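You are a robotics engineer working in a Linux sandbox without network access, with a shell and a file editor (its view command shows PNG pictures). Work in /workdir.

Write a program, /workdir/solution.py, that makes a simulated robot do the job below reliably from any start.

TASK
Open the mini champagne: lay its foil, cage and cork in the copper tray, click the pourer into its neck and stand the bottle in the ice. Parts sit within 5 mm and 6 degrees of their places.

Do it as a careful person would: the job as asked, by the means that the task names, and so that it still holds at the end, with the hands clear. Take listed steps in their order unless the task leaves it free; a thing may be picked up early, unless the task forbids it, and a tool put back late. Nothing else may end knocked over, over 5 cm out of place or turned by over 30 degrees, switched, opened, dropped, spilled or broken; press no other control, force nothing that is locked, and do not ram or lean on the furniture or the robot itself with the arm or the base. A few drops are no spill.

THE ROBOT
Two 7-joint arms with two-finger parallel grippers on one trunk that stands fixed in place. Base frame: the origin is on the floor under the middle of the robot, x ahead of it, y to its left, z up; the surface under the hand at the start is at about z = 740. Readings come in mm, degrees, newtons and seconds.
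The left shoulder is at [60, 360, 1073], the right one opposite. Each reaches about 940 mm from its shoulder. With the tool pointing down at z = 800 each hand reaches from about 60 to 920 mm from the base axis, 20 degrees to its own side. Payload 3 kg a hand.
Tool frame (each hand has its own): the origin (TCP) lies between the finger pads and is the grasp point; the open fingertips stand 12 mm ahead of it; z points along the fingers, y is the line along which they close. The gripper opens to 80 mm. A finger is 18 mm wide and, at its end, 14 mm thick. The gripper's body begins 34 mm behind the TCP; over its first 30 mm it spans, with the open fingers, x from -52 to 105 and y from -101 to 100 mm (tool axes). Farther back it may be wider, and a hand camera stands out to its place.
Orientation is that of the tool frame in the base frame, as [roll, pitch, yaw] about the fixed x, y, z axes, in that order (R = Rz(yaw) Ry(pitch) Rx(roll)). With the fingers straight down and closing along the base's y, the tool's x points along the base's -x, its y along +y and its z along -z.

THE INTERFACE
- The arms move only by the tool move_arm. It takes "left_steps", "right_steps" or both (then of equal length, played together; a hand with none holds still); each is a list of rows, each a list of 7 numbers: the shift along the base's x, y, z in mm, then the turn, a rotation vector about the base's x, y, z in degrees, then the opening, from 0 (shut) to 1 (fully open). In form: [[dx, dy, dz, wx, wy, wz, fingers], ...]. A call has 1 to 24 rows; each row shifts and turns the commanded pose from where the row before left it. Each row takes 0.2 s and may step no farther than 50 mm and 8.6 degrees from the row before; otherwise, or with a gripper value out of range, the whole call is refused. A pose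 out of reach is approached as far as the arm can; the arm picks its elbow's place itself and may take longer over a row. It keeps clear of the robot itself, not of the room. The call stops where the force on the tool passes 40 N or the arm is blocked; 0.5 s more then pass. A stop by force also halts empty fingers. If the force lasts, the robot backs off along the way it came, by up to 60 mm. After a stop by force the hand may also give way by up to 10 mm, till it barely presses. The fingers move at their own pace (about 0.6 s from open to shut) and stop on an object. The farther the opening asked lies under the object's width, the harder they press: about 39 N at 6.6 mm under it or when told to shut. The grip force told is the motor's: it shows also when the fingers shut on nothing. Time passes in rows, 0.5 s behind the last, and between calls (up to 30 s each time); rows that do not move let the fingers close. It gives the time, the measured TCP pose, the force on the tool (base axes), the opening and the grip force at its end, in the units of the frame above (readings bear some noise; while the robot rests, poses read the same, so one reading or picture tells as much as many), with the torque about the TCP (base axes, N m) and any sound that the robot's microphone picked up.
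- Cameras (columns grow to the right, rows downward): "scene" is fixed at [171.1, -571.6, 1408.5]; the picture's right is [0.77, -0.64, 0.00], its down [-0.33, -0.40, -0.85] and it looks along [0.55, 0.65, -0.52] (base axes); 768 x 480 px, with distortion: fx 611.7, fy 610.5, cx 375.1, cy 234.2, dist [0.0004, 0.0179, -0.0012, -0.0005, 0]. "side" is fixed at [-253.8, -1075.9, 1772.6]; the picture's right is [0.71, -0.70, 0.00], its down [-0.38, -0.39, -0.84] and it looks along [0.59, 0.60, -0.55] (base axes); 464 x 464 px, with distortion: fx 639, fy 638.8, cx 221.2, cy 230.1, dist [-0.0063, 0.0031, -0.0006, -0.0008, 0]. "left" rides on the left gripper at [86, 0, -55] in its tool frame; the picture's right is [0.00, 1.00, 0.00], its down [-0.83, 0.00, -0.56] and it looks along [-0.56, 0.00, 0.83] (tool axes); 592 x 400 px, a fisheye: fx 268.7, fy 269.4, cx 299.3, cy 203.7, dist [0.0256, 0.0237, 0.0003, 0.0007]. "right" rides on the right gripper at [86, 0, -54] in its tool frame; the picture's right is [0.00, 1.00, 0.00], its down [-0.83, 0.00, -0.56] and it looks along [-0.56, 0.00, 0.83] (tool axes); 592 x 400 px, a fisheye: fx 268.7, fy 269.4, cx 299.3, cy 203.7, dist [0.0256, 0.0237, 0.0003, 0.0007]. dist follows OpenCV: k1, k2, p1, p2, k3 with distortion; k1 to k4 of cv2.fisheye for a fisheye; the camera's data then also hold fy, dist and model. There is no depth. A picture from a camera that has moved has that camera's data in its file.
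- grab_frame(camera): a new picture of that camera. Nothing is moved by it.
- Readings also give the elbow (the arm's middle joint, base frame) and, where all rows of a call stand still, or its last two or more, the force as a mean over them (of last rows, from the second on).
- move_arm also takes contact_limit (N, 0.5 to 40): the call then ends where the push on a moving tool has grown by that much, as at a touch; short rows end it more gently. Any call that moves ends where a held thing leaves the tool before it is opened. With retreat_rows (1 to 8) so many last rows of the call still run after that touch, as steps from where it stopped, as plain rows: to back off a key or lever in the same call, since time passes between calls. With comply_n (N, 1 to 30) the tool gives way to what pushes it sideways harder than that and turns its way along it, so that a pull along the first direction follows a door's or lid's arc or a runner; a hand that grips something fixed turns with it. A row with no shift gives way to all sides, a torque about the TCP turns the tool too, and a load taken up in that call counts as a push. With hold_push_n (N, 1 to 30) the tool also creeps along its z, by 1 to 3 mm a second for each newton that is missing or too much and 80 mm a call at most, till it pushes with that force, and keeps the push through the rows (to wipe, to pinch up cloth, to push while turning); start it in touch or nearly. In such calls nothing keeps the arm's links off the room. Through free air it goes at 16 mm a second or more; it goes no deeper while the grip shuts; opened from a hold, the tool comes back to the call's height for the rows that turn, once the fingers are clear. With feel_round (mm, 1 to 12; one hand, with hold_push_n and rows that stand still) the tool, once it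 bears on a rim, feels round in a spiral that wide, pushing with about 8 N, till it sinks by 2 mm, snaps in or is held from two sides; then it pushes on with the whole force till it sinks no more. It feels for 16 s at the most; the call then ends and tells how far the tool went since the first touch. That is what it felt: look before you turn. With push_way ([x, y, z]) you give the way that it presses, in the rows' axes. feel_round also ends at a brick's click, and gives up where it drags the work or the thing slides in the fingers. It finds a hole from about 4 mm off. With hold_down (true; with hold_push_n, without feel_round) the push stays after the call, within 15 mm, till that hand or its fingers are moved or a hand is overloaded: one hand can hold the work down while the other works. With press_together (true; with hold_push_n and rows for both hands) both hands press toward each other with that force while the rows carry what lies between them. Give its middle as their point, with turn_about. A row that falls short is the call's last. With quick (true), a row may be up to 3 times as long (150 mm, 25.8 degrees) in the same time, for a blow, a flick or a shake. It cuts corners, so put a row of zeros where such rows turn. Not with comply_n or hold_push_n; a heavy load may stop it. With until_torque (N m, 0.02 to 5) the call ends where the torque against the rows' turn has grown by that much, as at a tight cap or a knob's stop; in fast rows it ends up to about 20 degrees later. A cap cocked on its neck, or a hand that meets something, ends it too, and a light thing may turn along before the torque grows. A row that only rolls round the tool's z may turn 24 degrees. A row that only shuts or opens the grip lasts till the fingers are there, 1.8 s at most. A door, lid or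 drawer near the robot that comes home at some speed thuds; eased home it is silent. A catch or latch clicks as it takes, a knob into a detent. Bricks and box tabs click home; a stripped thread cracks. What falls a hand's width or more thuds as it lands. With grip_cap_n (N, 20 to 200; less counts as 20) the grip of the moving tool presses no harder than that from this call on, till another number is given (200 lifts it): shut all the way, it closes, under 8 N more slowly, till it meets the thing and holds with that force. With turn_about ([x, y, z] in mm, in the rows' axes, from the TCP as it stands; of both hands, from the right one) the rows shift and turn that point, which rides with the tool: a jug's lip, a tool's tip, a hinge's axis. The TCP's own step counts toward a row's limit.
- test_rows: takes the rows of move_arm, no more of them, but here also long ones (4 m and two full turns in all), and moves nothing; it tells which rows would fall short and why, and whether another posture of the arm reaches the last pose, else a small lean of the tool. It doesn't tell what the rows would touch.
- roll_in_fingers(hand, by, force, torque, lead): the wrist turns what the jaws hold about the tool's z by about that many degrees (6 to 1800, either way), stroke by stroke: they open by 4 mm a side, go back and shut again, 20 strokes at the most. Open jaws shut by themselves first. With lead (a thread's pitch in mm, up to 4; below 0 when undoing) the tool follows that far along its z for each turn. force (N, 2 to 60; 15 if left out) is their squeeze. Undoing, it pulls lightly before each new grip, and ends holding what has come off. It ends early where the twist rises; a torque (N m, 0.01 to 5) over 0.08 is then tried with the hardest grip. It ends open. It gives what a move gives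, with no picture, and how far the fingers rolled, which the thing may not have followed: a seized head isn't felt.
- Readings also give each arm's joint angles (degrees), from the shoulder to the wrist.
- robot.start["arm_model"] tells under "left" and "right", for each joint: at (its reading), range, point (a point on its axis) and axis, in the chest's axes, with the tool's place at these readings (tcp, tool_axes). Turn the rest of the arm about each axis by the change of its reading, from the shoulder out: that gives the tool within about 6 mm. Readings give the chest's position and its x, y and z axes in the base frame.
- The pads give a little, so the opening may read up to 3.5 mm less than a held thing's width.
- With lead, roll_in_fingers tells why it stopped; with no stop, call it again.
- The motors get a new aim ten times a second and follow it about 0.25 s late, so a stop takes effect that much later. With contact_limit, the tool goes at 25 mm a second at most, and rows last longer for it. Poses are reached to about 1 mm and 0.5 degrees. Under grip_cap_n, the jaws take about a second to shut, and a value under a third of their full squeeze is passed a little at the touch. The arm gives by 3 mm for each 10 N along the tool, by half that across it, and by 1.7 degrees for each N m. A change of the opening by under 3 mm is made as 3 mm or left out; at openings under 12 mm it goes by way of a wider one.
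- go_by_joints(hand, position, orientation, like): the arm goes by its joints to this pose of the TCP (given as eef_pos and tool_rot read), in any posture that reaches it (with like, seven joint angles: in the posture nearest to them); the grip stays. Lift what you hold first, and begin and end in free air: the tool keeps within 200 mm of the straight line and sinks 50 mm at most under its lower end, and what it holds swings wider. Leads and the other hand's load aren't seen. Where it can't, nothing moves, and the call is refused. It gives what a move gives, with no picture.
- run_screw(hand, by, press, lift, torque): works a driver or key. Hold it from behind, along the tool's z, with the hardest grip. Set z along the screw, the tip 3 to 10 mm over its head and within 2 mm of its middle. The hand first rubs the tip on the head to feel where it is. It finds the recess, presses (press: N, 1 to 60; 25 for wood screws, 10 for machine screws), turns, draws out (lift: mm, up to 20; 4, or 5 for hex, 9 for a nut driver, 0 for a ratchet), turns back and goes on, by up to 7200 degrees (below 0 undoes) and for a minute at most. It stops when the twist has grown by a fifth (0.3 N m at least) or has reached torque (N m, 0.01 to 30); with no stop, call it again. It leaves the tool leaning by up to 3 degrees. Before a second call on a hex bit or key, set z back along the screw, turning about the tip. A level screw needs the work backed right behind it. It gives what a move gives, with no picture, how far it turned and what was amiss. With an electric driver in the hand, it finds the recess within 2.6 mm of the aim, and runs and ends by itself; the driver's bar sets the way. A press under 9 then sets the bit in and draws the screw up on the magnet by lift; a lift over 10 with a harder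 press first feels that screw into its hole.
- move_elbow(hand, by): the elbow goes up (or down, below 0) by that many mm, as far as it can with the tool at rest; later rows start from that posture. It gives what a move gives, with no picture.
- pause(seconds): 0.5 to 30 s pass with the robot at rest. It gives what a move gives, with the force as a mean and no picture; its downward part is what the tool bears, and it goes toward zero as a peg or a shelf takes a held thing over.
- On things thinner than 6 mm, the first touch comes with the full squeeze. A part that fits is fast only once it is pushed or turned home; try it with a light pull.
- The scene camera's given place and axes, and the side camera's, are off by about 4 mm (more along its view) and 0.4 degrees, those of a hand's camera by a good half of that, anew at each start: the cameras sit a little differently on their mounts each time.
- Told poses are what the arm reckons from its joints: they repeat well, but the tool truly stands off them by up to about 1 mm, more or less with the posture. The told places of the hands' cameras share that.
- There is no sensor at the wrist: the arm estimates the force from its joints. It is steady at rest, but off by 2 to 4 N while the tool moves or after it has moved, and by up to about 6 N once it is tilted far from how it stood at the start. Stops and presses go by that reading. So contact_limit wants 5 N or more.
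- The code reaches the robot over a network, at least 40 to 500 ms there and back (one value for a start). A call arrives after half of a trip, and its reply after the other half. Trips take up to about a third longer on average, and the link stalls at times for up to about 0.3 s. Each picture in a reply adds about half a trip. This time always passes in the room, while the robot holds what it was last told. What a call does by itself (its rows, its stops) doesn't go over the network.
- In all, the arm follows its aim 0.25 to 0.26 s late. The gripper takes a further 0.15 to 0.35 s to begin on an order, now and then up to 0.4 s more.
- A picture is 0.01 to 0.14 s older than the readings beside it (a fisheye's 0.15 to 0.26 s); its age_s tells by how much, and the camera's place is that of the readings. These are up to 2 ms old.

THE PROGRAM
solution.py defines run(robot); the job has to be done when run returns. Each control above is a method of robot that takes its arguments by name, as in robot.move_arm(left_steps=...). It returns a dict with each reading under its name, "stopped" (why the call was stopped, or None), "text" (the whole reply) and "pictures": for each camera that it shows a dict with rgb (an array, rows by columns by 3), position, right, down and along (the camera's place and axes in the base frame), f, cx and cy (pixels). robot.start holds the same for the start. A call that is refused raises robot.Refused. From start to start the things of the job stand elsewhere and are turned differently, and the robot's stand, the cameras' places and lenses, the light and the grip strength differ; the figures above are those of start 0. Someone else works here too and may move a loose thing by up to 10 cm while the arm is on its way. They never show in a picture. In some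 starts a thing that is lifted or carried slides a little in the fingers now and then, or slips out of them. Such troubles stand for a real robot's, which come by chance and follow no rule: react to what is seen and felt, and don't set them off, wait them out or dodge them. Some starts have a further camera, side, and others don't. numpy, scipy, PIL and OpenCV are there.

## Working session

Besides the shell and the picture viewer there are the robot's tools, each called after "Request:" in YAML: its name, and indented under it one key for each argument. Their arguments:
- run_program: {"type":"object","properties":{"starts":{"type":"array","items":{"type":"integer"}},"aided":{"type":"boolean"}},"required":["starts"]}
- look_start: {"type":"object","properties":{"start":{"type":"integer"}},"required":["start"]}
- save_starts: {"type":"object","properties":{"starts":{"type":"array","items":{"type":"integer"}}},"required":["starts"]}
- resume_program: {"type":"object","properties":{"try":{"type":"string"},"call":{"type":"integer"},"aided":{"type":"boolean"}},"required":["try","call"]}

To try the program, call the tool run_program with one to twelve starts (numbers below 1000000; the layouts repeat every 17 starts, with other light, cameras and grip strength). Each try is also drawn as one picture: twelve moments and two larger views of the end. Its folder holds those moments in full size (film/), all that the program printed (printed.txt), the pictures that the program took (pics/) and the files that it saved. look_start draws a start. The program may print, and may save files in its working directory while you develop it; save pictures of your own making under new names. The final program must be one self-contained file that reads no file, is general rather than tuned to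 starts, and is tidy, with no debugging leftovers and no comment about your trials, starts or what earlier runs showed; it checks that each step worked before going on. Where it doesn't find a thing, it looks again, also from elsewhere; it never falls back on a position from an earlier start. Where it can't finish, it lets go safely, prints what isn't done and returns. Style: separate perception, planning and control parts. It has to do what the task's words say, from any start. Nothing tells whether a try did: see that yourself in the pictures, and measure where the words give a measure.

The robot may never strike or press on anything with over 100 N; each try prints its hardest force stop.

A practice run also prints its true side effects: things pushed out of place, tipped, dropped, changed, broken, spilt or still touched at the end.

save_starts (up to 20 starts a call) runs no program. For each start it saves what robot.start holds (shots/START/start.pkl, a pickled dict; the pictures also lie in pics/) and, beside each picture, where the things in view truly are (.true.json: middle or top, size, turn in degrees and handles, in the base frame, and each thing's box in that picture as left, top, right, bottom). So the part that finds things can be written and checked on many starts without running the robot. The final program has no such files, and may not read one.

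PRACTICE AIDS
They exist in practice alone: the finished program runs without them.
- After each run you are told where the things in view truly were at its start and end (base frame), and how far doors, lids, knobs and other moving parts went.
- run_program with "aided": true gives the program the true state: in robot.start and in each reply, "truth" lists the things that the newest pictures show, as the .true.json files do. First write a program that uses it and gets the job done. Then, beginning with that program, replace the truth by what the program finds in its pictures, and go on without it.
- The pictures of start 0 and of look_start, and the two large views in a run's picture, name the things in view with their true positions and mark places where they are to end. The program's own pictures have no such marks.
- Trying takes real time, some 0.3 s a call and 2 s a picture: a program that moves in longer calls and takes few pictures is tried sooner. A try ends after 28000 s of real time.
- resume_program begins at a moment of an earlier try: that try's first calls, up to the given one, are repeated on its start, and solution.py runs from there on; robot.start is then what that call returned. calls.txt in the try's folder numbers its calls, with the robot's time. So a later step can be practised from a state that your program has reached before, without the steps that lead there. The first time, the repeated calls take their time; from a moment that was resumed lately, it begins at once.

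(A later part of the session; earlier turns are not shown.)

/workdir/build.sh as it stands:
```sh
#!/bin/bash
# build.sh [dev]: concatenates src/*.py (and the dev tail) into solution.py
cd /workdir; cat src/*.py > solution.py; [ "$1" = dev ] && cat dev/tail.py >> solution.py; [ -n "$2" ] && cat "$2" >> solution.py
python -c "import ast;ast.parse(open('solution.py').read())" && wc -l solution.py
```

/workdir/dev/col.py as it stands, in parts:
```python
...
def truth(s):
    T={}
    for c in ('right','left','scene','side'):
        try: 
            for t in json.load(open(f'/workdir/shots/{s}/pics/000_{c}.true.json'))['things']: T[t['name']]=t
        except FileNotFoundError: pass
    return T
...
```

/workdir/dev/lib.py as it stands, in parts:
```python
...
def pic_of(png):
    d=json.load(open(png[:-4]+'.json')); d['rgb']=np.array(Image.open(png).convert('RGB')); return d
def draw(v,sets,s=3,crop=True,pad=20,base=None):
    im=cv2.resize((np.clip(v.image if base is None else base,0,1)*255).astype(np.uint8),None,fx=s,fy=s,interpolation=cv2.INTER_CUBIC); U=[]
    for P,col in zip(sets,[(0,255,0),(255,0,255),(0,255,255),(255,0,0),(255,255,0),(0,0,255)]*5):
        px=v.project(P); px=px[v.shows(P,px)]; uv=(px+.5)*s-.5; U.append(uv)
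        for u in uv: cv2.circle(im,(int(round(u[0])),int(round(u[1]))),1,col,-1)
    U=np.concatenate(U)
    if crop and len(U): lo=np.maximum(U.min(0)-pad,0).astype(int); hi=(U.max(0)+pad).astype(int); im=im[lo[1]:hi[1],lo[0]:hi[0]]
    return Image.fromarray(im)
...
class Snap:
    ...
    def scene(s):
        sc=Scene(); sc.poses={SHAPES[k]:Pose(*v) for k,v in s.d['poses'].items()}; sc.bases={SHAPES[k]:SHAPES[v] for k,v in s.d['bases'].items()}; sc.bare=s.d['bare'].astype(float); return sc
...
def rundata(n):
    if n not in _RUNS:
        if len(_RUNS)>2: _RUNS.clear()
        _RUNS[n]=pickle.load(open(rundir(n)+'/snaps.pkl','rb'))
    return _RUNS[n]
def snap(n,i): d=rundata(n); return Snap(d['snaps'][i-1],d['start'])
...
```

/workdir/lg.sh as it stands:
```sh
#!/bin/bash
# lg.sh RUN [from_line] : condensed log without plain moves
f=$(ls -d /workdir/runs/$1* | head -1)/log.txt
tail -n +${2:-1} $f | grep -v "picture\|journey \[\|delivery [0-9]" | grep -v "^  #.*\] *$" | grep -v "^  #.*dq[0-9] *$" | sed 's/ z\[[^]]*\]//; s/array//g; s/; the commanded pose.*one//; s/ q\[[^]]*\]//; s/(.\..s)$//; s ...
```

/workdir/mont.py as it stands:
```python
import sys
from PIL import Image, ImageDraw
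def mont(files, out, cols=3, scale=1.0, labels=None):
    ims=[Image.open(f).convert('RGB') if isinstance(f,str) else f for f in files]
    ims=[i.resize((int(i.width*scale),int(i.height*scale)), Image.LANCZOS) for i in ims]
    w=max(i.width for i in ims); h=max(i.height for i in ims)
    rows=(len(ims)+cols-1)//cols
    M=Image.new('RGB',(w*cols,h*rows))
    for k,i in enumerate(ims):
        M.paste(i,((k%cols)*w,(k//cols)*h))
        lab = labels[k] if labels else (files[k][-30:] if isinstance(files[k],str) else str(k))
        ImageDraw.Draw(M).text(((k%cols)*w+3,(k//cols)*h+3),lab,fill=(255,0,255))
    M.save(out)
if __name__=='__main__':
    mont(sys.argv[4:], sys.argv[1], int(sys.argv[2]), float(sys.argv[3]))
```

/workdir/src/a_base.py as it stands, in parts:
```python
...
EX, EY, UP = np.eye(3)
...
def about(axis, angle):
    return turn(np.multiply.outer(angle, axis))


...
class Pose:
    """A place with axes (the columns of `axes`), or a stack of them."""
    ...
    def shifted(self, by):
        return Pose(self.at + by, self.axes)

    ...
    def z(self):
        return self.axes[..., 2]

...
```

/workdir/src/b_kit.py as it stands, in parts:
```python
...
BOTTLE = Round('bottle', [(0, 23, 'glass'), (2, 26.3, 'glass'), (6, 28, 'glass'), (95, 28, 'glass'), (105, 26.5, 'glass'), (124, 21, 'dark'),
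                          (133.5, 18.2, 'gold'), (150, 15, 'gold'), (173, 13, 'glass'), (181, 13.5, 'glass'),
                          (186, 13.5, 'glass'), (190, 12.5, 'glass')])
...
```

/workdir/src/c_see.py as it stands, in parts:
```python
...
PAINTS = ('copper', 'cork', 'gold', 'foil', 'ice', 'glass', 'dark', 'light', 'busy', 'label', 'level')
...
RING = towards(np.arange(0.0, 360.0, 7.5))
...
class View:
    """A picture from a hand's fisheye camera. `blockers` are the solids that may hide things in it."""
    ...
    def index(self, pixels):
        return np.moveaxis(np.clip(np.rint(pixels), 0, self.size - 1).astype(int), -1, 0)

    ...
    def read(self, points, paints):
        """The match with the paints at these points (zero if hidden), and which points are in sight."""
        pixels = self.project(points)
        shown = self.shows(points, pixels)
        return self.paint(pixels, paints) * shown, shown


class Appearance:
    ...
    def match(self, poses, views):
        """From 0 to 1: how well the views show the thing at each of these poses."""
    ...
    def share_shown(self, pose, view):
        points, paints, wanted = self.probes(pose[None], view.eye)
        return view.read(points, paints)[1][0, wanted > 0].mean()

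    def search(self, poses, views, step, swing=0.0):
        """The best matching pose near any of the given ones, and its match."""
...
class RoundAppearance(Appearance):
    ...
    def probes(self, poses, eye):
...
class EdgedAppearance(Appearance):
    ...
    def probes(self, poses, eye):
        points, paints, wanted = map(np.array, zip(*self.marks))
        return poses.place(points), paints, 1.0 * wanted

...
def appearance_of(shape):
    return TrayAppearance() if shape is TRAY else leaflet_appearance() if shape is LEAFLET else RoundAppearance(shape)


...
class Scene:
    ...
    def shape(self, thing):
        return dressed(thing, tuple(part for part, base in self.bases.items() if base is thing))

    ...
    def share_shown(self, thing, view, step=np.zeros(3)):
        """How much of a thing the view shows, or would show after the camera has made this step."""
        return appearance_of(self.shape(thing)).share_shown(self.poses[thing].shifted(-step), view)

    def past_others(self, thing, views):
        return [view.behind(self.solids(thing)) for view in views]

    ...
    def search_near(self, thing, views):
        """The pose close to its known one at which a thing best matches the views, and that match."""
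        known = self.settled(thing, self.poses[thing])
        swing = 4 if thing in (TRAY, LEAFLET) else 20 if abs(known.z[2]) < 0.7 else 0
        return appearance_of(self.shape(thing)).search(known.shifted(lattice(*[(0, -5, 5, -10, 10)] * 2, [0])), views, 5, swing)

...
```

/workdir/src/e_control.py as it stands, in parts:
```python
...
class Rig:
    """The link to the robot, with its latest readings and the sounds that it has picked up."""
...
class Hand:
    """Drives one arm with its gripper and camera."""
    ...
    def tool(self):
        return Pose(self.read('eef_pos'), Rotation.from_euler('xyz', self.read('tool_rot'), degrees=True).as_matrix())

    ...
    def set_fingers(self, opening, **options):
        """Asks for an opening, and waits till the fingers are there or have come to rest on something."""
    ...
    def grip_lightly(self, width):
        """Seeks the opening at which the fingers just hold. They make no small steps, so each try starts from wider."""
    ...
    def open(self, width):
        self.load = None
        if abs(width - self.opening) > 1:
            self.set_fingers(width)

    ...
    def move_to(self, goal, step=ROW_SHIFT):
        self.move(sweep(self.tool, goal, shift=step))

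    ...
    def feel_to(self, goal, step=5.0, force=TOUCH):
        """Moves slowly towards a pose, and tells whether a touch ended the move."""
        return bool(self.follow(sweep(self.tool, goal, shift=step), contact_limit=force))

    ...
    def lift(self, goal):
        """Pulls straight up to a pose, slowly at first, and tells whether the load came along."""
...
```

```bash
cd /workdir; ./lg.sh 058_start147 | sed -n '/SAMPLE foil/,$p' | head -30 | cut -c1-150; ./lg.sh 058_start147 | sed -n '1,/approach foil/p' | grep bottle | cut -c1-130
```

```text
 SAMPLE foil 12 [744.0, -323.0, 757.0] 90 8.0
 confirm bottle False 
 find bottle False 
 confirm bottle True [582.8 129.4 740. ] y-49.9 ERR [1.4 1.3 0. ] yaw -0.9 tilt 0.2/0 
 confirm bottle False 
 find bottle False 
 confirm bottle True [582.5 129.4 740. ] y-50.9 ERR [ 1.2 1.2 -0. ] yaw -1.9 tilt 0.2/0 
 confirm bottle False 
 find bottle False 
 confirm bottle True [582.4 129.5 740. ] y-50.9 ERR [ 1.1 1.3 -0. ] yaw -1.9 tilt 0.2/0 
 confirm bottle False 
 find bottle False 
 confirm bottle True [582.3 129.5 740. ] y-50.9 ERR [ 1. 1.4 -0. ] yaw -1.9 tilt 0.2/0 
 approach raised Setback('the cage is not where it was seen before') (18.3s)
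 confirm bottle False 
 find bottle False 
 confirm bottle True [582.3 129.5 740. ] y-51.9 ERR [ 1.1 1.3 -0. ] yaw -2.9 tilt 0.2/0 
 confirm bottle False 
 find bottle False 
 confirm bottle True [582.3 129.5 740. ] y-51.9 ERR [ 1.1 1.3 -0. ] yaw -2.9 tilt 0.2/0 
 confirm bottle False 
 find bottle False 
 confirm bottle True [582.4 129.3 740. ] y-51.9 ERR [ 1.2 1.2 -0. ] yaw -2.9 tilt 0.2/0 
 confirm bottle False 
 find bottle False 
 confirm bottle True [582.3 129.4 740. ] y-51.9 ERR [ 1.1 1.3 -0. ] yaw -2.9 tilt 0.2/0 
 approach raised Setback('the cage is not where it was seen before') (16.8s)
 confirm bottle False 
 find bottle False 
 confirm bottle True [582.4 129.4 740. ] y-51.9 ERR [ 1.1 1.2 -0. ] yaw -2.9 tilt 0.2/0 
 find bottle True [665.3 192.6 740. ] y-51.0 ERR [-3.2 -1.2 -0. ] yaw 1.0 tilt 0.3/0 
 confirm bottle True [667. 196.1 739.4] y-51.0 ERR [-1.8 2.4 -0.6] yaw 1.0 tilt 0.2/0 
 approach bottle cost 1.5 pick [666.7 197.2 822.4] h119 t-90 l0 anchor None (11.4s)
 !! bottle MOVED by [-2. -1. 25.] now [667. 193. 860.] yaw -52.0 tilt 0
 confirm bottle True [577.7 129.7 740.3] y-49.9 ERR [-2.8 1.3 0.3] yaw 0.1 tilt 0.4/0 
```

```bash
cd /workdir/dev; export OMP_NUM_THREADS=1 OPENBLAS_NUM_THREADS=1; grep -n "picture 1[34] " -B2 ../runs/058_start147/log.txt | cut -c1-140; cat > q53.py <<'EOF'
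exec(open('lib.py').read())
s=snap((58,147),13); sc=s.scene(); clear=sc.past_others(BOTTLE,[s.view]); app=appearance_of(sc.shape(BOTTLE))
t=s.truth['bottle']; tp=Pose((*t['centre'][:2],740),about(UP,t['yaw']))
print(sc.poses[BOTTLE].at,tp.at,sc.search_near(BOTTLE,clear)[1],app.match(tp[None],clear),app.share_shown(tp,clear[0]))
P,pa,w=app.probes(tp[None],s.view.eye); val,sh=clear[0].read(P,pa); P=P[0]; sh=sh[0]
print('in',val[0][(w>0)&sh].round(1),'out',val[0][(w==0)&sh].round(1))
draw(s.view,[P[(w>0)&sh],P[(w==0)&sh],P[~sh]],s=2,crop=False).save('/tmp/a.png')
EOF
python q53.py
```

```text
94-  #81 176s r 24  [653.7 -14.8 960.4] h12 t-20 l-0 F[ 0.2 -0.8  0.2] w45.9/0 q[ 38  46 -16  65  15  90  11]  
95-  #82 178s r 9  [598.6 112.4 987. ] h-40 t-30 l0 F[ 0.  -1.1 -0.1] w45.9/0 q[ 44  41 -16  72  39  81  60]  
96:  #84 picture 13 right
--
100-  #85 186s r J  [ 623.4  121.6 1020.2] h170 t-10 l0 F[-0.1  0.  -1.2] w45.9/0 q[  40   34    3   79  -11   61 -123] dq3 
101-  #86 187s r 2  [624.4 121.2 974.7] h170 t-10 l-0 F[-0.1  0.2 -1. ] w45.9/0 q[  40   36    3   82  -12   56 -122]  
102:  #88 picture 14 right
[577.65 129.68 740.26] [581. 128. 740.] 0.4129657250208159 [0.27] 1.0
in [0.  0.  0.  0.3 0.  0.5 0.4 0.  0.5 0.1 0.5 0.5 0.  0.5 0.5 0.5 0.5 0.4 0.5 0.5 0.  0.5 0.5 0.5 0.5 0.  0.5 0.5 0.5 0.5 0.5 0.5 0.5 0.  0.5 0.5 0.5 0.5 0.5 0.5 0.5 0.4 0.5 0.3 0.6 0.  0.2 0.1] out [0.  0.  0.  0.  0.  0.  0.  0.  0.  0.  0.  0.  0.  0.  0.  0.  0.5 0.5 0.  0.2 0.3 0.2 0.2 0.3 0.  0.3 0.  0.1 0.  0.1]
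```

View /tmp/a.png

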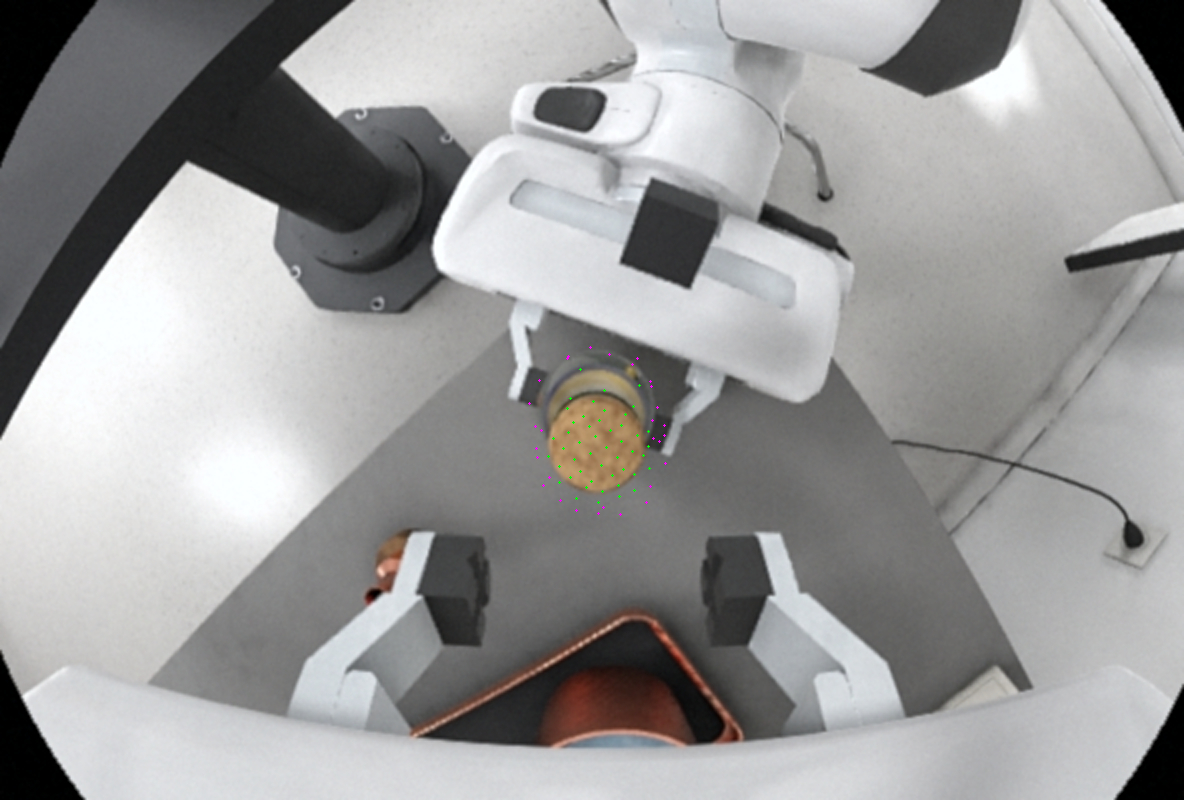

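```bash
cd /workdir/dev; export OMP_NUM_THREADS=1 OPENBLAS_NUM_THREADS=1; sed -n '/approach foil/,/FORCED DROP/p' ../runs/058_start147/log.txt | sed 's/ q\[[^]]*\]//' | cut -c1-170; cat > q54.py <<'EOF'
exec(open('lib.py').read())
ims=[]
for i in range(7,14):
    s=snap((58,147),i); print(i,{k:(v['centre'],v.get('tilt')) for k,v in s.truth.items() if k in('foil','cage','cork')})
    if i in (7,10,11,12):
        c=np.array(s.truth['foil']['centre']); ims.append(draw(s.view,[c+np.array([[30,30,30],[-30,-30,-30],[30,-30,0],[-30,30,0]])],s=5,pad=30))
W=Image.new('RGB',(1320,330))
for k,im in enumerate(ims): im=im.copy(); im.thumbnail((330,330)); W.paste(im,(k*330,0))
W.save('/tmp/a.png')
EOF
python q54.py
```

```text
    approach foil cost 0.6 pick [578.8 128.9 943.3] h-50 t-15 l-0 anchor tray (4.6s)
  #36 89s r 1  [588.  118.8 991.9] h-50 t-15 l0 F[-0.6 -0.3 -0.4] w54.0/0  
  #37 92s r 11 {'contact_limit': 7.0} [578.8 128.9 943.3] h-50 t-16 l-0 F[-0.2 -0.6 -0.4] w54.0/0  
  #38 94s r 1 {'grip_cap_n': 20} [579.3 129.2 943.2] h-50 t-16 l-0 F[ 1.  -0.5 -0.8] w34.0/18  
  #39 94s r 1 {'grip_cap_n': 20} [579.3 129.2 943.2] h-50 t-16 l-0 F[ 0.9 -0.4 -0.5] w34.0/18  
  #40 95s r 2  [578.9 128.6 943.8] h-50 t-16 l-0 F[ 2.1 -0.3 -6.7] w34.0/18  
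  #41 96s r 2  [579.3 129.  945.8] h-50 t-15 l-0 F[  1.3   0.1 -12.1] w34.0/18  
  #42 98s r 2  [579.  129.4 952.2] h-50 t-16 l-0 F[-1.  -0.9  0.6] w33.1/18   heard: pop, pop
  #43 100s r 1  [579.  129.4 952.1] h-50 t-16 l-0 F[-1.  -0.9  0.7] w54.1/0  
  #44 101s r 2  [578.9 129.  942.8] h-50 t-16 l-0 F[-0.7 -0.8  0.8] w54.1/0  
  #45 102s r 1  [579.1 129.2 942.8] h-50 t-16 l-1 F[-0.8  0.   0.6] w44.1/0  
  #46 103s r 1  [579.1 129.2 942.8] h-50 t-16 l-1 F[-0.6 -0.1  0.7] w44.1/0  
  #47 104s r 1  [579.2 129.2 943.2] h-50 t-16 l-0 F[-0.3 -0.1  0.8] w35.1/0  
  #48 106s r 1  [579.2 129.2 943.1] h-50 t-16 l-1 F[-0.5 -0.4  0.9] w42.1/0  
  #49 107s r 1  [579.3 129.2 943.1] h-50 t-16 l-1 F[-0.3 -0.2  1. ] w34.6/0  
  #50 108s r 1  [579.3 129.2 943. ] h-50 t-16 l-1 F[-0.4  0.   1. ] w41.7/0  
  #51 109s r 1  [579.4 129.2 943. ] h-50 t-16 l-1 F[-0.3 -0.2  1.1] w34.3/1  
  #52 110s r 1  [579.4 129.2 943. ] h-50 t-16 l-1 F[-0.5 -0.3  0.9] w41.2/0  
  #53 111s r 1  [578.9 129.1 943.2] h-50 t-16 l-0 F[0.3 0.3 1.2] w33.9/2  
  #54 115s r 14  [ 579.1  128.9 1007.1] h-50 t-15 l-0 F[ 0.4 -0.2 -0.3] w33.9/2  
  #55 119s r 17  [ 732.  -336.   903.4] h-39 t22 l36 F[-0.6  0.4 -2.5] w33.9/2  
  #56 120s r 1  [ 731.9 -336.   903.2] h-39 t22 l36 F[-0.7  0.  -2.8] w53.9/0   heard: thud
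    FORCED DROP foil [ 731.9 -336.   903.2] h-39 t22 l36
7 {'foil': ([581.0, 128.0, 932.0], 0)}
8 {'foil': ([744.0, -323.0, 757.0], 90), 'cage': ([745.0, -329.0, 757.0], 93)}
9 {'foil': ([744.0, -323.0, 757.0], 90)}
10 {'foil': ([744.0, -323.0, 757.0], 90), 'cage': ([745.0, -329.0, 757.0], 93)}
11 {'foil': ([744.0, -323.0, 757.0], 90), 'cage': ([745.0, -329.0, 757.0], 93)}
12 {'foil': ([744.0, -323.0, 757.0], 90), 'cage': ([745.0, -329.0, 757.0], 93)}
13 {'foil': ([744.0, -323.0, 757.0], 90), 'cork': ([581.0, 128.0, 931.0], 0)}
```

View /tmp/a.png

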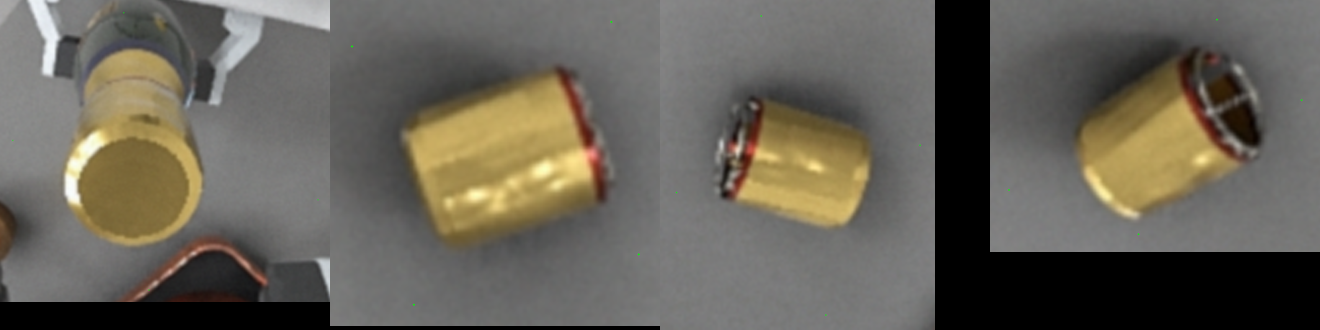

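```bash
cd /workdir/dev; cat > q55.py <<'EOF'
import glob,re,pickle,numpy as np
for f in sorted(glob.glob('/workdir/runs/05[0578]_*/log.txt')):
    L=open(f).read().split('\n')
    i=next((k for k,l in enumerate(L) if 'approach foil' in l),None)
    if i is None: continue
    by=[l for l in L[:i] if 'confirm bottle True' in l][-1]; m=re.search(r'y(-?[\d.]+) z.*ERR \[(.*?)\] yaw (-?[\d.]+)',by); yaw=float(m[1])-float(m[3]); err=np.array(m[2].split(),float)[:2]
    h,t=map(float,re.search(r' h(-?\d+) t(-?\d+)',L[i]).groups()); z=re.search(r'pick \[.*?(\d+\.\d*) *\] h',L[i])[1]
    rows=[]
    for l in L[i+1:i+34]:
        if 'delivery' in l or 'FORCED' in l: break
        m=re.search(r' r (\d+) .*F\[(.*?)\] w([\d.]+)/(\d+)',l)
        if m: rows.append((int(m[1]),np.array(m[2].split(),float),float(m[3]),int(m[4]),l.count('pop')))
    k=next((k for k,r in enumerate(rows) if r[4]),None)
    if k is None: print(f[14:26],'no pop'); continue
    u=np.array([np.cos(np.radians(h)),np.sin(np.radians(h))]); v=np.array([-u[1],u[0]])
    print(f[14:26],f'rel{(h-yaw)%90:3.0f} t{t:4.0f} z{z} err x{err@u:5.1f} y{err@v:5.1f} pops',rows[k][4],'w',rows[k-1][2],rows[k][2],'F',rows[k-1][1],'light',rows[-1][2],rows[-1][3])
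EOF
python q55.py; grep -l "pop, pop" ../runs/*/log.txt
```

```text
050_start111 rel 27 t   7 z943.5 err x -1.6 y  0.2 pops 1 w 34.2 34.2 F [ -0.9   0.2 -14.1] light 34.5 4
050_start113 rel 89 t -15 z943.4 err x -0.5 y -0.1 pops 1 w 34.6 34.6 F [  1.2   0.3 -13.9] light 31.7 30
050_start116 rel 35 t -16 z943.4 err x -1.3 y -0.3 pops 1 w 33.8 33.8 F [  1.6   2.  -16.4] light 34.5 2
050_start122 rel 68 t  30 z942.8 err x -4.2 y -0.7 pops 1 w 34.2 34.2 F [ 0.9  0.1 -3.2] light 42.3 0
050_start128 rel 22 t   7 z943.7 err x -1.9 y -1.3 pops 1 w 34.3 33.7 F [ 0.9  0.6 -9.7] light 42.2 0
050_start129 rel  8 t -15 z943.4 err x -1.8 y -0.1 pops 1 w 33.7 33.7 F [ 1.  -1.4 -5.8] light 33.3 5
050_start130 rel 89 t -15 z943.5 err x -0.5 y  0.7 pops 1 w 34.4 34.4 F [  3.5   0.3 -18.5] light 35.3 4
050_start131 rel 37 t -15 z943.5 err x -2.3 y -0.2 pops 1 w 34.0 33.2 F [ 0.8 -0.2 -7.7] light 34.2 3
055_start116 rel 34 t -15 z943.3 err x -0.8 y -1.1 pops 1 w 33.8 33.8 F [  2.4   0.9 -17.1] light 34.5 3
055_start122 rel 68 t  30 z942.7 err x -3.2 y -1.4 pops 1 w 34.0 34.0 F [ 1.9  0.9 -4.3] light 33.8 3
055_start130 rel 86 t -15 z943.4 err x -0.4 y  0.6 pops 1 w 34.4 34.4 F [  2.8   0.  -15.4] light 35.1 2
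055_start132 rel 66 t -23 z943.3 err x -1.0 y -1.9 pops 1 w 34.0 34.0 F [ -0.4   1.5 -13.2] light 33.8 3
055_start133 rel 31 t -15 z943.2 err x -1.2 y -0.6 pops 1 w 34.0 33.8 F [ 0.9  0.6 -5.3] light 34.2 3
055_start134 rel 61 t -23 z943.5 err x -2.7 y  0.0 pops 1 w 34.3 34.3 F [ -1.5  -1.  -15.9] light 35.7 0
055_start135 rel 10 t -23 z943.4 err x -1.8 y -1.0 pops 1 w 33.6 32.8 F [  0.2  -0.3 -11.4] light 33.4 4
055_start136 rel 71 t -15 z943.4 err x -0.0 y  1.2 pops 1 w 34.2 33.9 F [  3.3  -1.1 -12.2] light 33.9 7
057_start137 rel 75 t -15 z943.5 err x -1.2 y -0.5 pops 1 w 34.1 34.1 F [  3.5  -0.4 -18.1] light 34.9 7
057_start138 rel 19 t -23 z943.5 err x  0.3 y -0.3 pops 1 w 34.4 34.2 F [  2.1   0.3 -11.3] light 35.1 3
057_start139 rel 76 t  30 z942.8 err x -3.2 y  0.0 pops 1 w 34.0 33.9 F [ -1.8  -1.3 -10.4] light 34.7 3
057_start142 rel  1 t -15 z943.5 err x -1.8 y -0.7 pops 1 w 34.5 34.5 F [  4.7  -0.3 -18.1] light 35.5 3
057_start144 rel 33 t -15 z943.4 err x -2.0 y -0.2 pops 1 w 33.8 33.8 F [  3.2  -1.4 -19.9] light 34.3 5
057_start146 rel 18 t -15 z943.1 err x  0.7 y -1.2 pops 1 w 34.4 34.4 F [  1.7   0.5 -17. ] light 35.4 4
058_start136 rel 70 t -15 z943.4 err x  0.1 y  0.3 pops 1 w 34.2 33.9 F [  2.6  -0.7 -12.3] light 53.8 0
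058_start137 rel 75 t -15 z943.5 err x -1.2 y -0.4 pops 1 w 34.2 34.1 F [  3.1   0.9 -17.2] light 54.4 0
058_start138 rel 16 t -22 z943.3 err x  5.6 y  9.7 pops 1 w 34.6 34.2 F [  0.1  -0.5 -12. ] light 53.8 0
058_start139 rel 76 t  30 z942.9 err x -4.3 y -0.6 pops 1 w 34.0 33.9 F [ -0.4  -2.2 -11.8] light 54.0 0
058_start142 rel 85 t -15 z943.5 err x -1.6 y -0.5 pops 1 w 34.5 34.5 F [  4.3  -0.9 -16.1] light 54.0 0
058_start144 rel 34 t -15 z943.5 err x -1.7 y -0.9 pops 1 w 33.8 33.8 F [  4.1   0.9 -22.3] light 53.8 0
058_start146 rel 16 t -15 z943.1 err x  0.8 y -1.0 pops 1 w 34.2 34.2 F [  1.7   0.5 -15.5] light 53.9 0
058_start147 rel  0 t -15 z943.3 err x -2.8 y -1.3 pops 2 w 34.0 33.1 F [  1.3   0.1 -12.1] light 53.9 0
../runs/040_start117/log.txt
../runs/040_start119/log.txt
../runs/040_start122/log.txt
../runs/048_start112/log.txt
../runs/058_start147/log.txt
```

```bash
cd /workdir/runs; for r in 040_start117 040_start119 040_start122 048_start112; do echo $r; grep -n "pop\|approach \(foil\|cage\|cork\)" $r/log.txt | head -8 | sed 's/ q\[[^]]*\]//' | cut -c1-130; done; grep -n "" 058_start138/log.txt | sed -n '/hold\|approach bottle/,/approach foil/p' | grep "confirm\|find" | cut -c1-140
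```

```text
040_start117
38:    approach foil cost 0.3 pick [579.1 133.8 942.7] h180 t-22 l-1 anchor tray (2.4s)
42:  #33 75s r 14  [ 580.   132.8 1006.6] h180 t-22 l-1 F[ 0.   0.4 -0.3] w31.9   heard: pop, pop
70:    approach cage cost 0.6 pick [578.6 132.7 944.6] h48 t-15 l0 anchor tray (2.7s)
95:    approach cork cost 4.3 pick [577.8 131.3 945.2] h38 t45 l1 anchor None (15.8s)
99:  #74 176s r 12  [577.5 131.8 987.3] h38 t45 l1 F[-0.4  0.9 -2. ] w23.9   heard: pop
117:    approach cork cost 3.6 pick [ 609.6 -219.4  757.7] h77 t29 l-0 anchor None (4.2s)
140:    approach cork cost 1.3 pick [ 609.7 -209.2  772. ] h87 t-30 l-0 anchor tray (1.3s)
040_start119
45:    approach foil cost 0.6 pick [576.5 137.6 942.8] h-50 t-15 l-1 anchor tray (4.6s)
49:  #38 82s r 14  [ 577.   138.3 1007. ] h-50 t-15 l-0 F[ 0.   1.  -1.9] w30.9   heard: pop, pop
90:    approach cage cost 0.8 pick [576.7 139.4 945.2] h-13 t-15 l-0 anchor tray (4.0s)
115:    approach cork cost 3.7 pick [575.3 137.1 945.6] h37 t45 l0 anchor None (16.9s)
119:  #90 212s r 12  [575.9 136.1 987.8] h37 t45 l-0 F[ 1.5  1.5 -0.5] w24.2   heard: pop
137:    approach cork cost 3.3 pick [ 608.3 -388.9  757.7] h110 t29 l0 anchor None (6.0s)
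160:    approach cork cost 0.4 pick [ 610.2 -389.8  772. ] h9 t15 l-0 anchor tray (1.5s)
323:    approach cage cost 3.7 pick [ 801.4 -234.4  773. ] h79 t30 l0 anchor tray (2.4s)
040_start122
45:    approach foil cost 0.5 pick [578.4 132.3 941.8] h86 t30 l-0 anchor tray (2.1s)
49:  #38 82s r 14  [ 578.6  132.2 1006.2] h86 t30 l-0 F[ 2.1  1.6 -0.3] w32.8   heard: pop, pop
048_start112
47:    approach foil cost 0.6 pick [578.3 121.9 942.9] h-40 t-15 l-0 anchor tray (3.3s)
54:  #43 87s r 2  [578.6 122.2 952.6] h-40 t-16 l0 F[-0.1 -0.9 -0.9] w33.5   heard: pop, pop
86:    approach cage cost 1.0 pick [580.5 120.7 944. ] h133 t-15 l0 anchor tray (4.2s)
91:  #70 141s r 13  [580.4 121.7 999.9] h133 t-15 l0 F[-0.8 -0.7 -1.6] w28.5   heard: pop
122:    approach cork cost 3.7 pick [575.  118.7 945.1] h33 t45 l-0 anchor None (23.2s)
127:  #99 210s r 12  [573.8 118.2 987. ] h33 t45 l-0 F[-1.8 -3.7 -1.8] w24.2   heard: pop
146:    approach cork cost 3.1 pick [ 601.8 -390.6  757.7] h116 t29 l0 anchor None (7.1s)
167:    approach cork cost 0.4 pick [ 599.9 -391.7  772. ] h7 t15 l-0 anchor tray (1.6s)
47:    confirm bottle True [589.7 135.2 740.2] y40.1 z[-0.  0.  1.] ERR [ 9.7  5.6 -1.8] yaw -3.9 tilt 0.2/5 (0.1s)
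51:    confirm bottle True [589.8 135.3 740.3] y40.1 z[-0.  0.  1.] ERR [ 9.7  5.6 -1.7] yaw -3.9 tilt 0.2/5 (0.2s)
```

```bash
cd /workdir/dev; cat > y44.py <<'EOF'

def run(robot):
    rig = Rig(robot); R = Hand(rig, 'right'); R.opening = 0
    def show(tag):
        T = {t['name']: t for c in ('right', 'scene') for t in robot.grab_frame(camera=c)['truth']}
        print(tag, 'w', R.width, R.read('grip_force'), 'z', round(R.tool.at[2], 1), {k[-4:]: (T[k]['centre'][2], T[k].get('tilt')) for k in ('gold foil', 'wire cage', 'small cork') if k in T}, rig.sounds); rig.sounds = ''
    pick = Pose((*R.tool.at[:2], 943.2), R.tool.axes)
    R.set_fingers(54); show('open')
    for depth in (15, 0, 15, 10, 0, 18):
        p = pick.shifted(-depth * UP)
        R.move_to(p, 5); R.grip_lightly(35.4); show(f'grip {depth}')
        R.lift(p.shifted(48 * UP)); show('  lifted')
        R.feel_to(p.shifted(3 * UP), 3); R.set_fingers(54); show('  back')
EOF
cd ..; ./build.sh x dev/y44.py; sed -n 41,44p runs/058_start147/calls.txt | cut -c1-60
```

```text
2326 solution.py
41 96.5 s move_arm
42 98.4 s move_arm
43 99.6 s move_arm
44 100.7 s move_arm
```

Request:
resume_program:
  try: "058_start147"
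  call: 42
  aided: true

```text
start 147: the program ran to its end; ended at 260 s after 139 calls; force stops 0; side effects: mini is still touched; picture: runs/059_start147/film.png
truly, at the start (base frame, mm): chiller tray middle [766.0, -71.0, 788.0], turned -95.0 degrees; mini champagne bottle middle [669.0, 194.0, 835.0], turned -52.0 degrees; gold foil middle [669.0, 194.0, 932.0], turned -52.0 degrees; copper pourer middle [585.0, -40.0, 777.0], turned -90.0 degrees
truly, at the end (base frame, mm): chiller tray middle [766.0, -71.0, 788.0], turned -95.0 degrees; mini champagne bottle middle [581.0, 128.0, 835.0], turned -49.0 degrees; gold foil middle [581.0, 128.0, 933.0], turned -59.0 degrees; copper pourer middle [585.0, -40.0, 777.0], turned -90.0 degrees
open w 54.1 0.1 z 952.2 {'foil': (933.0, 0)} 
grip 15 w 34.1 2.2 z 928.2 {'foil': (933.0, 0)} 
  lifted w 34.0 2.1 z 976.7 {'foil': (981.0, 0), 'cage': (934.0, 0), 'cork': (931.0, 0)} 
  back w 54.0 0.1 z 931.8 {'foil': (933.0, 0), 'cage': (934.0, 0), 'cork': (931.0, 0)} 
grip 0 w 33.5 2.2 z 942.9 {'foil': (933.0, 0)} 
  lifted w 33.5 2.1 z 991.0 {'foil': (980.0, 0), 'cage': (934.0, 0), 'cork': (931.0, 0)} 
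  back w 53.6 0.1 z 946.2 {'foil': (933.0, 0), 'cage': (934.0, 0), 'cork': (931.0, 0)} 
grip 15 w 33.4 2.2 z 927.9 {'foil': (933.0, 0)} 
  lifted w 33.3 3.3 z 976.7 {'foil': (982.0, 0), 'cage': (934.0, 0), 'cork': (931.0, 0)} 
  back w 54.3 0.1 z 931.1 {'foil': (933.0, 0), 'cage': (934.0, 0), 'cork': (931.0, 0)} 
grip 10 w 33.4 2.5 z 933.6 {'foil': (933.0, 0)} 
  lifted w 33.4 2.6 z 981.0 {'foil': (964.0, 1), 'cage': (934.0, 0), 'cork': (931.0, 0)} 
  back w 54.5 0.0 z 936.2 {'foil': (933.0, 0), 'cage': (934.0, 0), 'cork': (931.0, 0)} 
grip 0 w 33.7 3.4 z 943.5 {'foil': (933.0, 0)} 
  lifted w 33.4 2.6 z 990.7 {'foil': (977.0, 0), 'cage': (934.0, 0), 'cork': (931.0, 0)} 
  back w 54.5 0.1 z 945.9 {'foil': (933.0, 0), 'cage': (934.0, 0), 'cork': (931.0, 0)} 
grip 18 w 33.5 3.3 z 925.4 {'foil': (933.0, 0)} 
  lifted w 33.3 3.1 z 972.7 {'foil': (978.0, 0), 'cage': (934.0, 0), 'cork': (931.0, 0)} 
  back w 54.3 0.2 z 928.0 {'foil': (933.0, 0), 'cage': (934.0, 0), 'cork': (931.0, 0)}
```

```bash
cd /workdir/dev; export OMP_NUM_THREADS=1 OPENBLAS_NUM_THREADS=1; cat > q56.py <<'EOF'
exec(open('lib.py').read())
def bare(top,view):
    face=top+np.concatenate([r*RING[::4] for r in (3,6,8)])
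    (cork,shown),(gold,_)=(view.read(face,PAINTS.index(p)) for p in ('cork','gold'))
    return round(float((cork-gold).mean()),2),round(float(shown.mean()),1)
ims=[]
for f in sorted(glob.glob('/workdir/runs/059_start147/pics/*_right.png'))[-19:]:
    v=View(pic_of(f))
    if v.eye[2]>1040:
        top=np.array([581,128,950.]); print('lifted',bare(top,v)); ims.append(draw(v,[top+8*RING[::6],top[None]+[[0,0,70]]],s=3,pad=110))
W=Image.new('RGB',(1320,330))
for k,im in enumerate(ims[:4]): im=im.copy(); im.thumbnail((330,330)); W.paste(im,(k*330,0))
W.save('/tmp/a.png')
o={True:[],False:[]}
for R in [(55,s) for s in (116,122,130,132,133,134,135,136)]+[(58,s) for s in (136,137,138,139,142,144,146)]:
    for i,d in enumerate(rundata(R)['snaps'],1):
        if d['side']=='right' and 'foil' not in d['bases'] and 'cork' in d['bases'] and 'bottle' in d['truth'] and not d['load']:
            s=snap(R,i); top=np.array(s.truth['bottle']['centre'])+114*UP
            if np.linalg.norm(s.view.eye-top)<200 and s.view.eye[2]>top[2]+40: o['cage' in d['bases']].append(bare(top,s.view)[0])
print('cage',sorted(o[True])); print('bare',sorted(o[False]))
EOF
python q56.py
```

```text
lifted (-1.0, 1.0)
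lifted (-1.0, 1.0)
lifted (-1.0, 1.0)
lifted (-1.0, 1.0)
lifted (-1.0, 1.0)
lifted (-1.0, 1.0)
cage [-1.0, -1.0, -1.0, -1.0, -1.0, -1.0, -1.0, -1.0, -1.0, -1.0, -1.0, -0.98, -0.93, -0.77, -0.58, 0.0, 0.0, 0.0]
bare [0.21, 0.47, 0.48, 0.5, 0.5, 0.5, 0.5]
```

View /tmp/a.png

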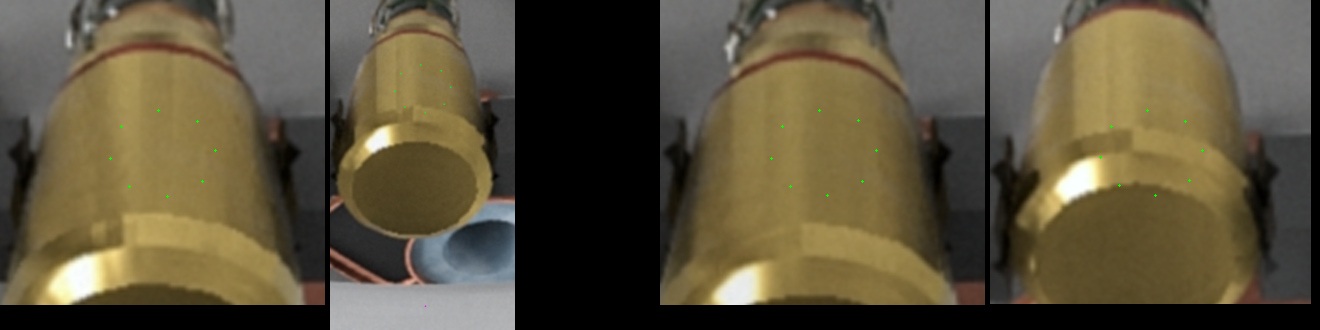

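```bash
cd /workdir/runs; sed -n '/approach bottle/,/FORCED DROP foil/p' 058_start138/log.txt | sed 's/ q\[[^]]*\]//; s/; the commanded.*//' | grep -v journey | head -44 | cut -c1-165; grep -h "confirm bottle True" 05[0578]*/log.txt | grep -o "tilt [0-9.]*/[0-9]*" | cut -d/ -f2 | sort -n | uniq -c
```

```text
    approach bottle cost 1.4 pick [603.2 144.9 823.1] h116 t-90 l0 anchor None (9.4s)
  #21 57s l 15 {'contact_limit': 7.0} [602.2 145.1 823.1] h116 t-90 l0 F[ 1.7 -1.4 -0.3] w80.0/0  
  #22 59s l 1 {'grip_cap_n': 200} [602.3 144.9 823.5] h116 t-90 l0 F[ 1.8 -1.2 -1. ] w54.7/32  
  #23 60s l 1 {'grip_cap_n': 200} [602.3 144.9 823.5] h116 t-90 l0 F[ 1.8 -1.  -1. ] w54.7/32  
    !! bottle MOVED by [-1.  0. 25.] now [603. 144. 860.] yaw 37.0 tilt 0
  #24 62s l 9  [602.5 145.5 848.2] h116 t-90 l0 F[ 0.5 -1.4 -7.9] w54.7/32  
    delivery 1 (0.3s)
  #25 64s l 1  [579.4 129.3 850.2] h120 t-90 l-0 F[-0.3 -2.8  0.1] w48.8/14  
    delivery 1 (0.2s)
  #26 65s l 1  [578.9 132.1 874.2] h120 t-90 l0 F[ 0.4 -2.9 -8.2] w48.8/32  
  #27 66s l 1  [580.4 131.1 878.2] h120 t-90 l0 F[-1.2 -1.1 -9. ] w48.8/32  
  #28 68s l 1  [578.8 130.1 876.3] h120 t-90 l0 F[ 1.  -2.8 -9. ] w48.8/32  
    carry [579.5 130.9 852. ] h120 t-90 l0 (0.5s)
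  #29 68s l 1 {'contact_limit': 7.0} [579.6 131.3 874.4] h120 t-90 l0 F[ 1.  -2.5 -7.8] w48.8/32  
  #30 73s l 20 {'contact_limit': 5} [580.4 131.8 850.5] h120 t-90 l0 F[-1.4 -2.3 -5.9] w48.8/31  
    lower -1.5 (0.0s)
  #31 75s l 1  [580.2 131.5 850.8] h120 t-90 l-0 F[-0.8 -3.2 -2.8] w54.9/0  
  #32 77s l 1  [580.  130.7 851.4] h120 t-90 l0 F[-1.6 -4.3  1.2] w48.6/32  
  #33 78s l 1  [580.  130.7 851.4] h120 t-90 l0 F[-1.6 -4.3  1.2] w48.6/32  
  #34 83s r 1  [ 539.8 -389.7 1080.3] h35 t-0 l-0 F[-0.6  1.7 -0.4] w54.0/0  
  #35 87s r 15  [596.5 120.3 989.3] h-30 t-22 l-0 F[-0.2  0.4  0.7] w54.0/0  
  #37 picture 7 right
    confirm bottle True [589.7 135.2 740.2] y40.1 z[-0.  0.  1.] ERR [ 9.7  5.6 -1.8] yaw -3.9 tilt 0.2/5 (0.1s)
  #38 95s r 1  [606.1 126.  989.8] h-30 t-22 l-0 F[-0.5  1.5  0.1] w54.0/0  
  #40 picture 8 right
    confirm bottle True [589.8 135.3 740.3] y40.1 z[-0.  0.  1.] ERR [ 9.7  5.6 -1.7] yaw -3.9 tilt 0.2/5 (0.2s)
    approach foil cost 1.2 pick [589.6 135.9 943.3] h-30 t-22 l-0 anchor tray (8.6s)
  #41 100s r 11 {'contact_limit': 7.0} [589.7 136.1 942.9] h-30 t-23 l-0 F[ 0.7 -0.3  1.2] w54.0/0  
  #42 102s r 1 {'grip_cap_n': 20} [589.6 136.1 943.2] h-30 t-22 l-1 F[-0.1 -1.4  0.5] w35.0/18  
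  #43 103s r 1 {'grip_cap_n': 20} [589.5 136.  943.2] h-30 t-22 l-1 F[-0.1 -1.4  1. ] w35.0/18  
  #44 104s r 2  [589.9 136.  943.3] h-30 t-23 l-1 F[-0.9 -1.4 -3.9] w34.8/18  
  #45 106s r 2  [589.8 135.8 944.7] h-30 t-22 l-1 F[  0.1  -0.5 -12. ] w34.6/17  
  #46 107s r 2  [590.4 136.4 956.4] h-30 t-22 l-0 F[-2.9 -0.3  3.3] w34.2/16   heard: pop
  #47 109s r 1  [590.4 136.6 958.6] h-30 t-22 l-0 F[-0.8  0.7 -1.1] w53.8/0  
  #48 111s r 4  [589.2 136.  936.7] h-30 t-23 l-1 F[0.5 0.6 0.1] w53.8/0  
  #49 112s r 1  [589.1 135.4 936. ] h-30 t-23 l-1 F[ 0.1  1.1 -0.3] w42.8/0  
  #50 115s r 1  [588.7 135.  936.1] h-30 t-23 l-1 F[ 0.6  0.8 -0.7] w34.8/4  stopped in row 1 (right hand): the held thing left the tool
  #51 119s r 15  [ 589.7  136.2 1006.9] h-30 t-23 l-1 F[-0.1  0.9 -0.5] w34.8/3  
  #52 123s r 14  [ 670.7 -305.5  934.1] h-33 t-44 l14 F[0.7 2.4 0.4] w34.8/3  
  #53 124s r 1  [ 670.7 -306.   934.9] h-33 t-44 l14 F[ 1.   1.3 -0.7] w53.8/0   heard: thud
    FORCED DROP foil [ 670.7 -306.   934.9] h-33 t-44 l14
    268 0
      3 1
      2 4
      2 5
```

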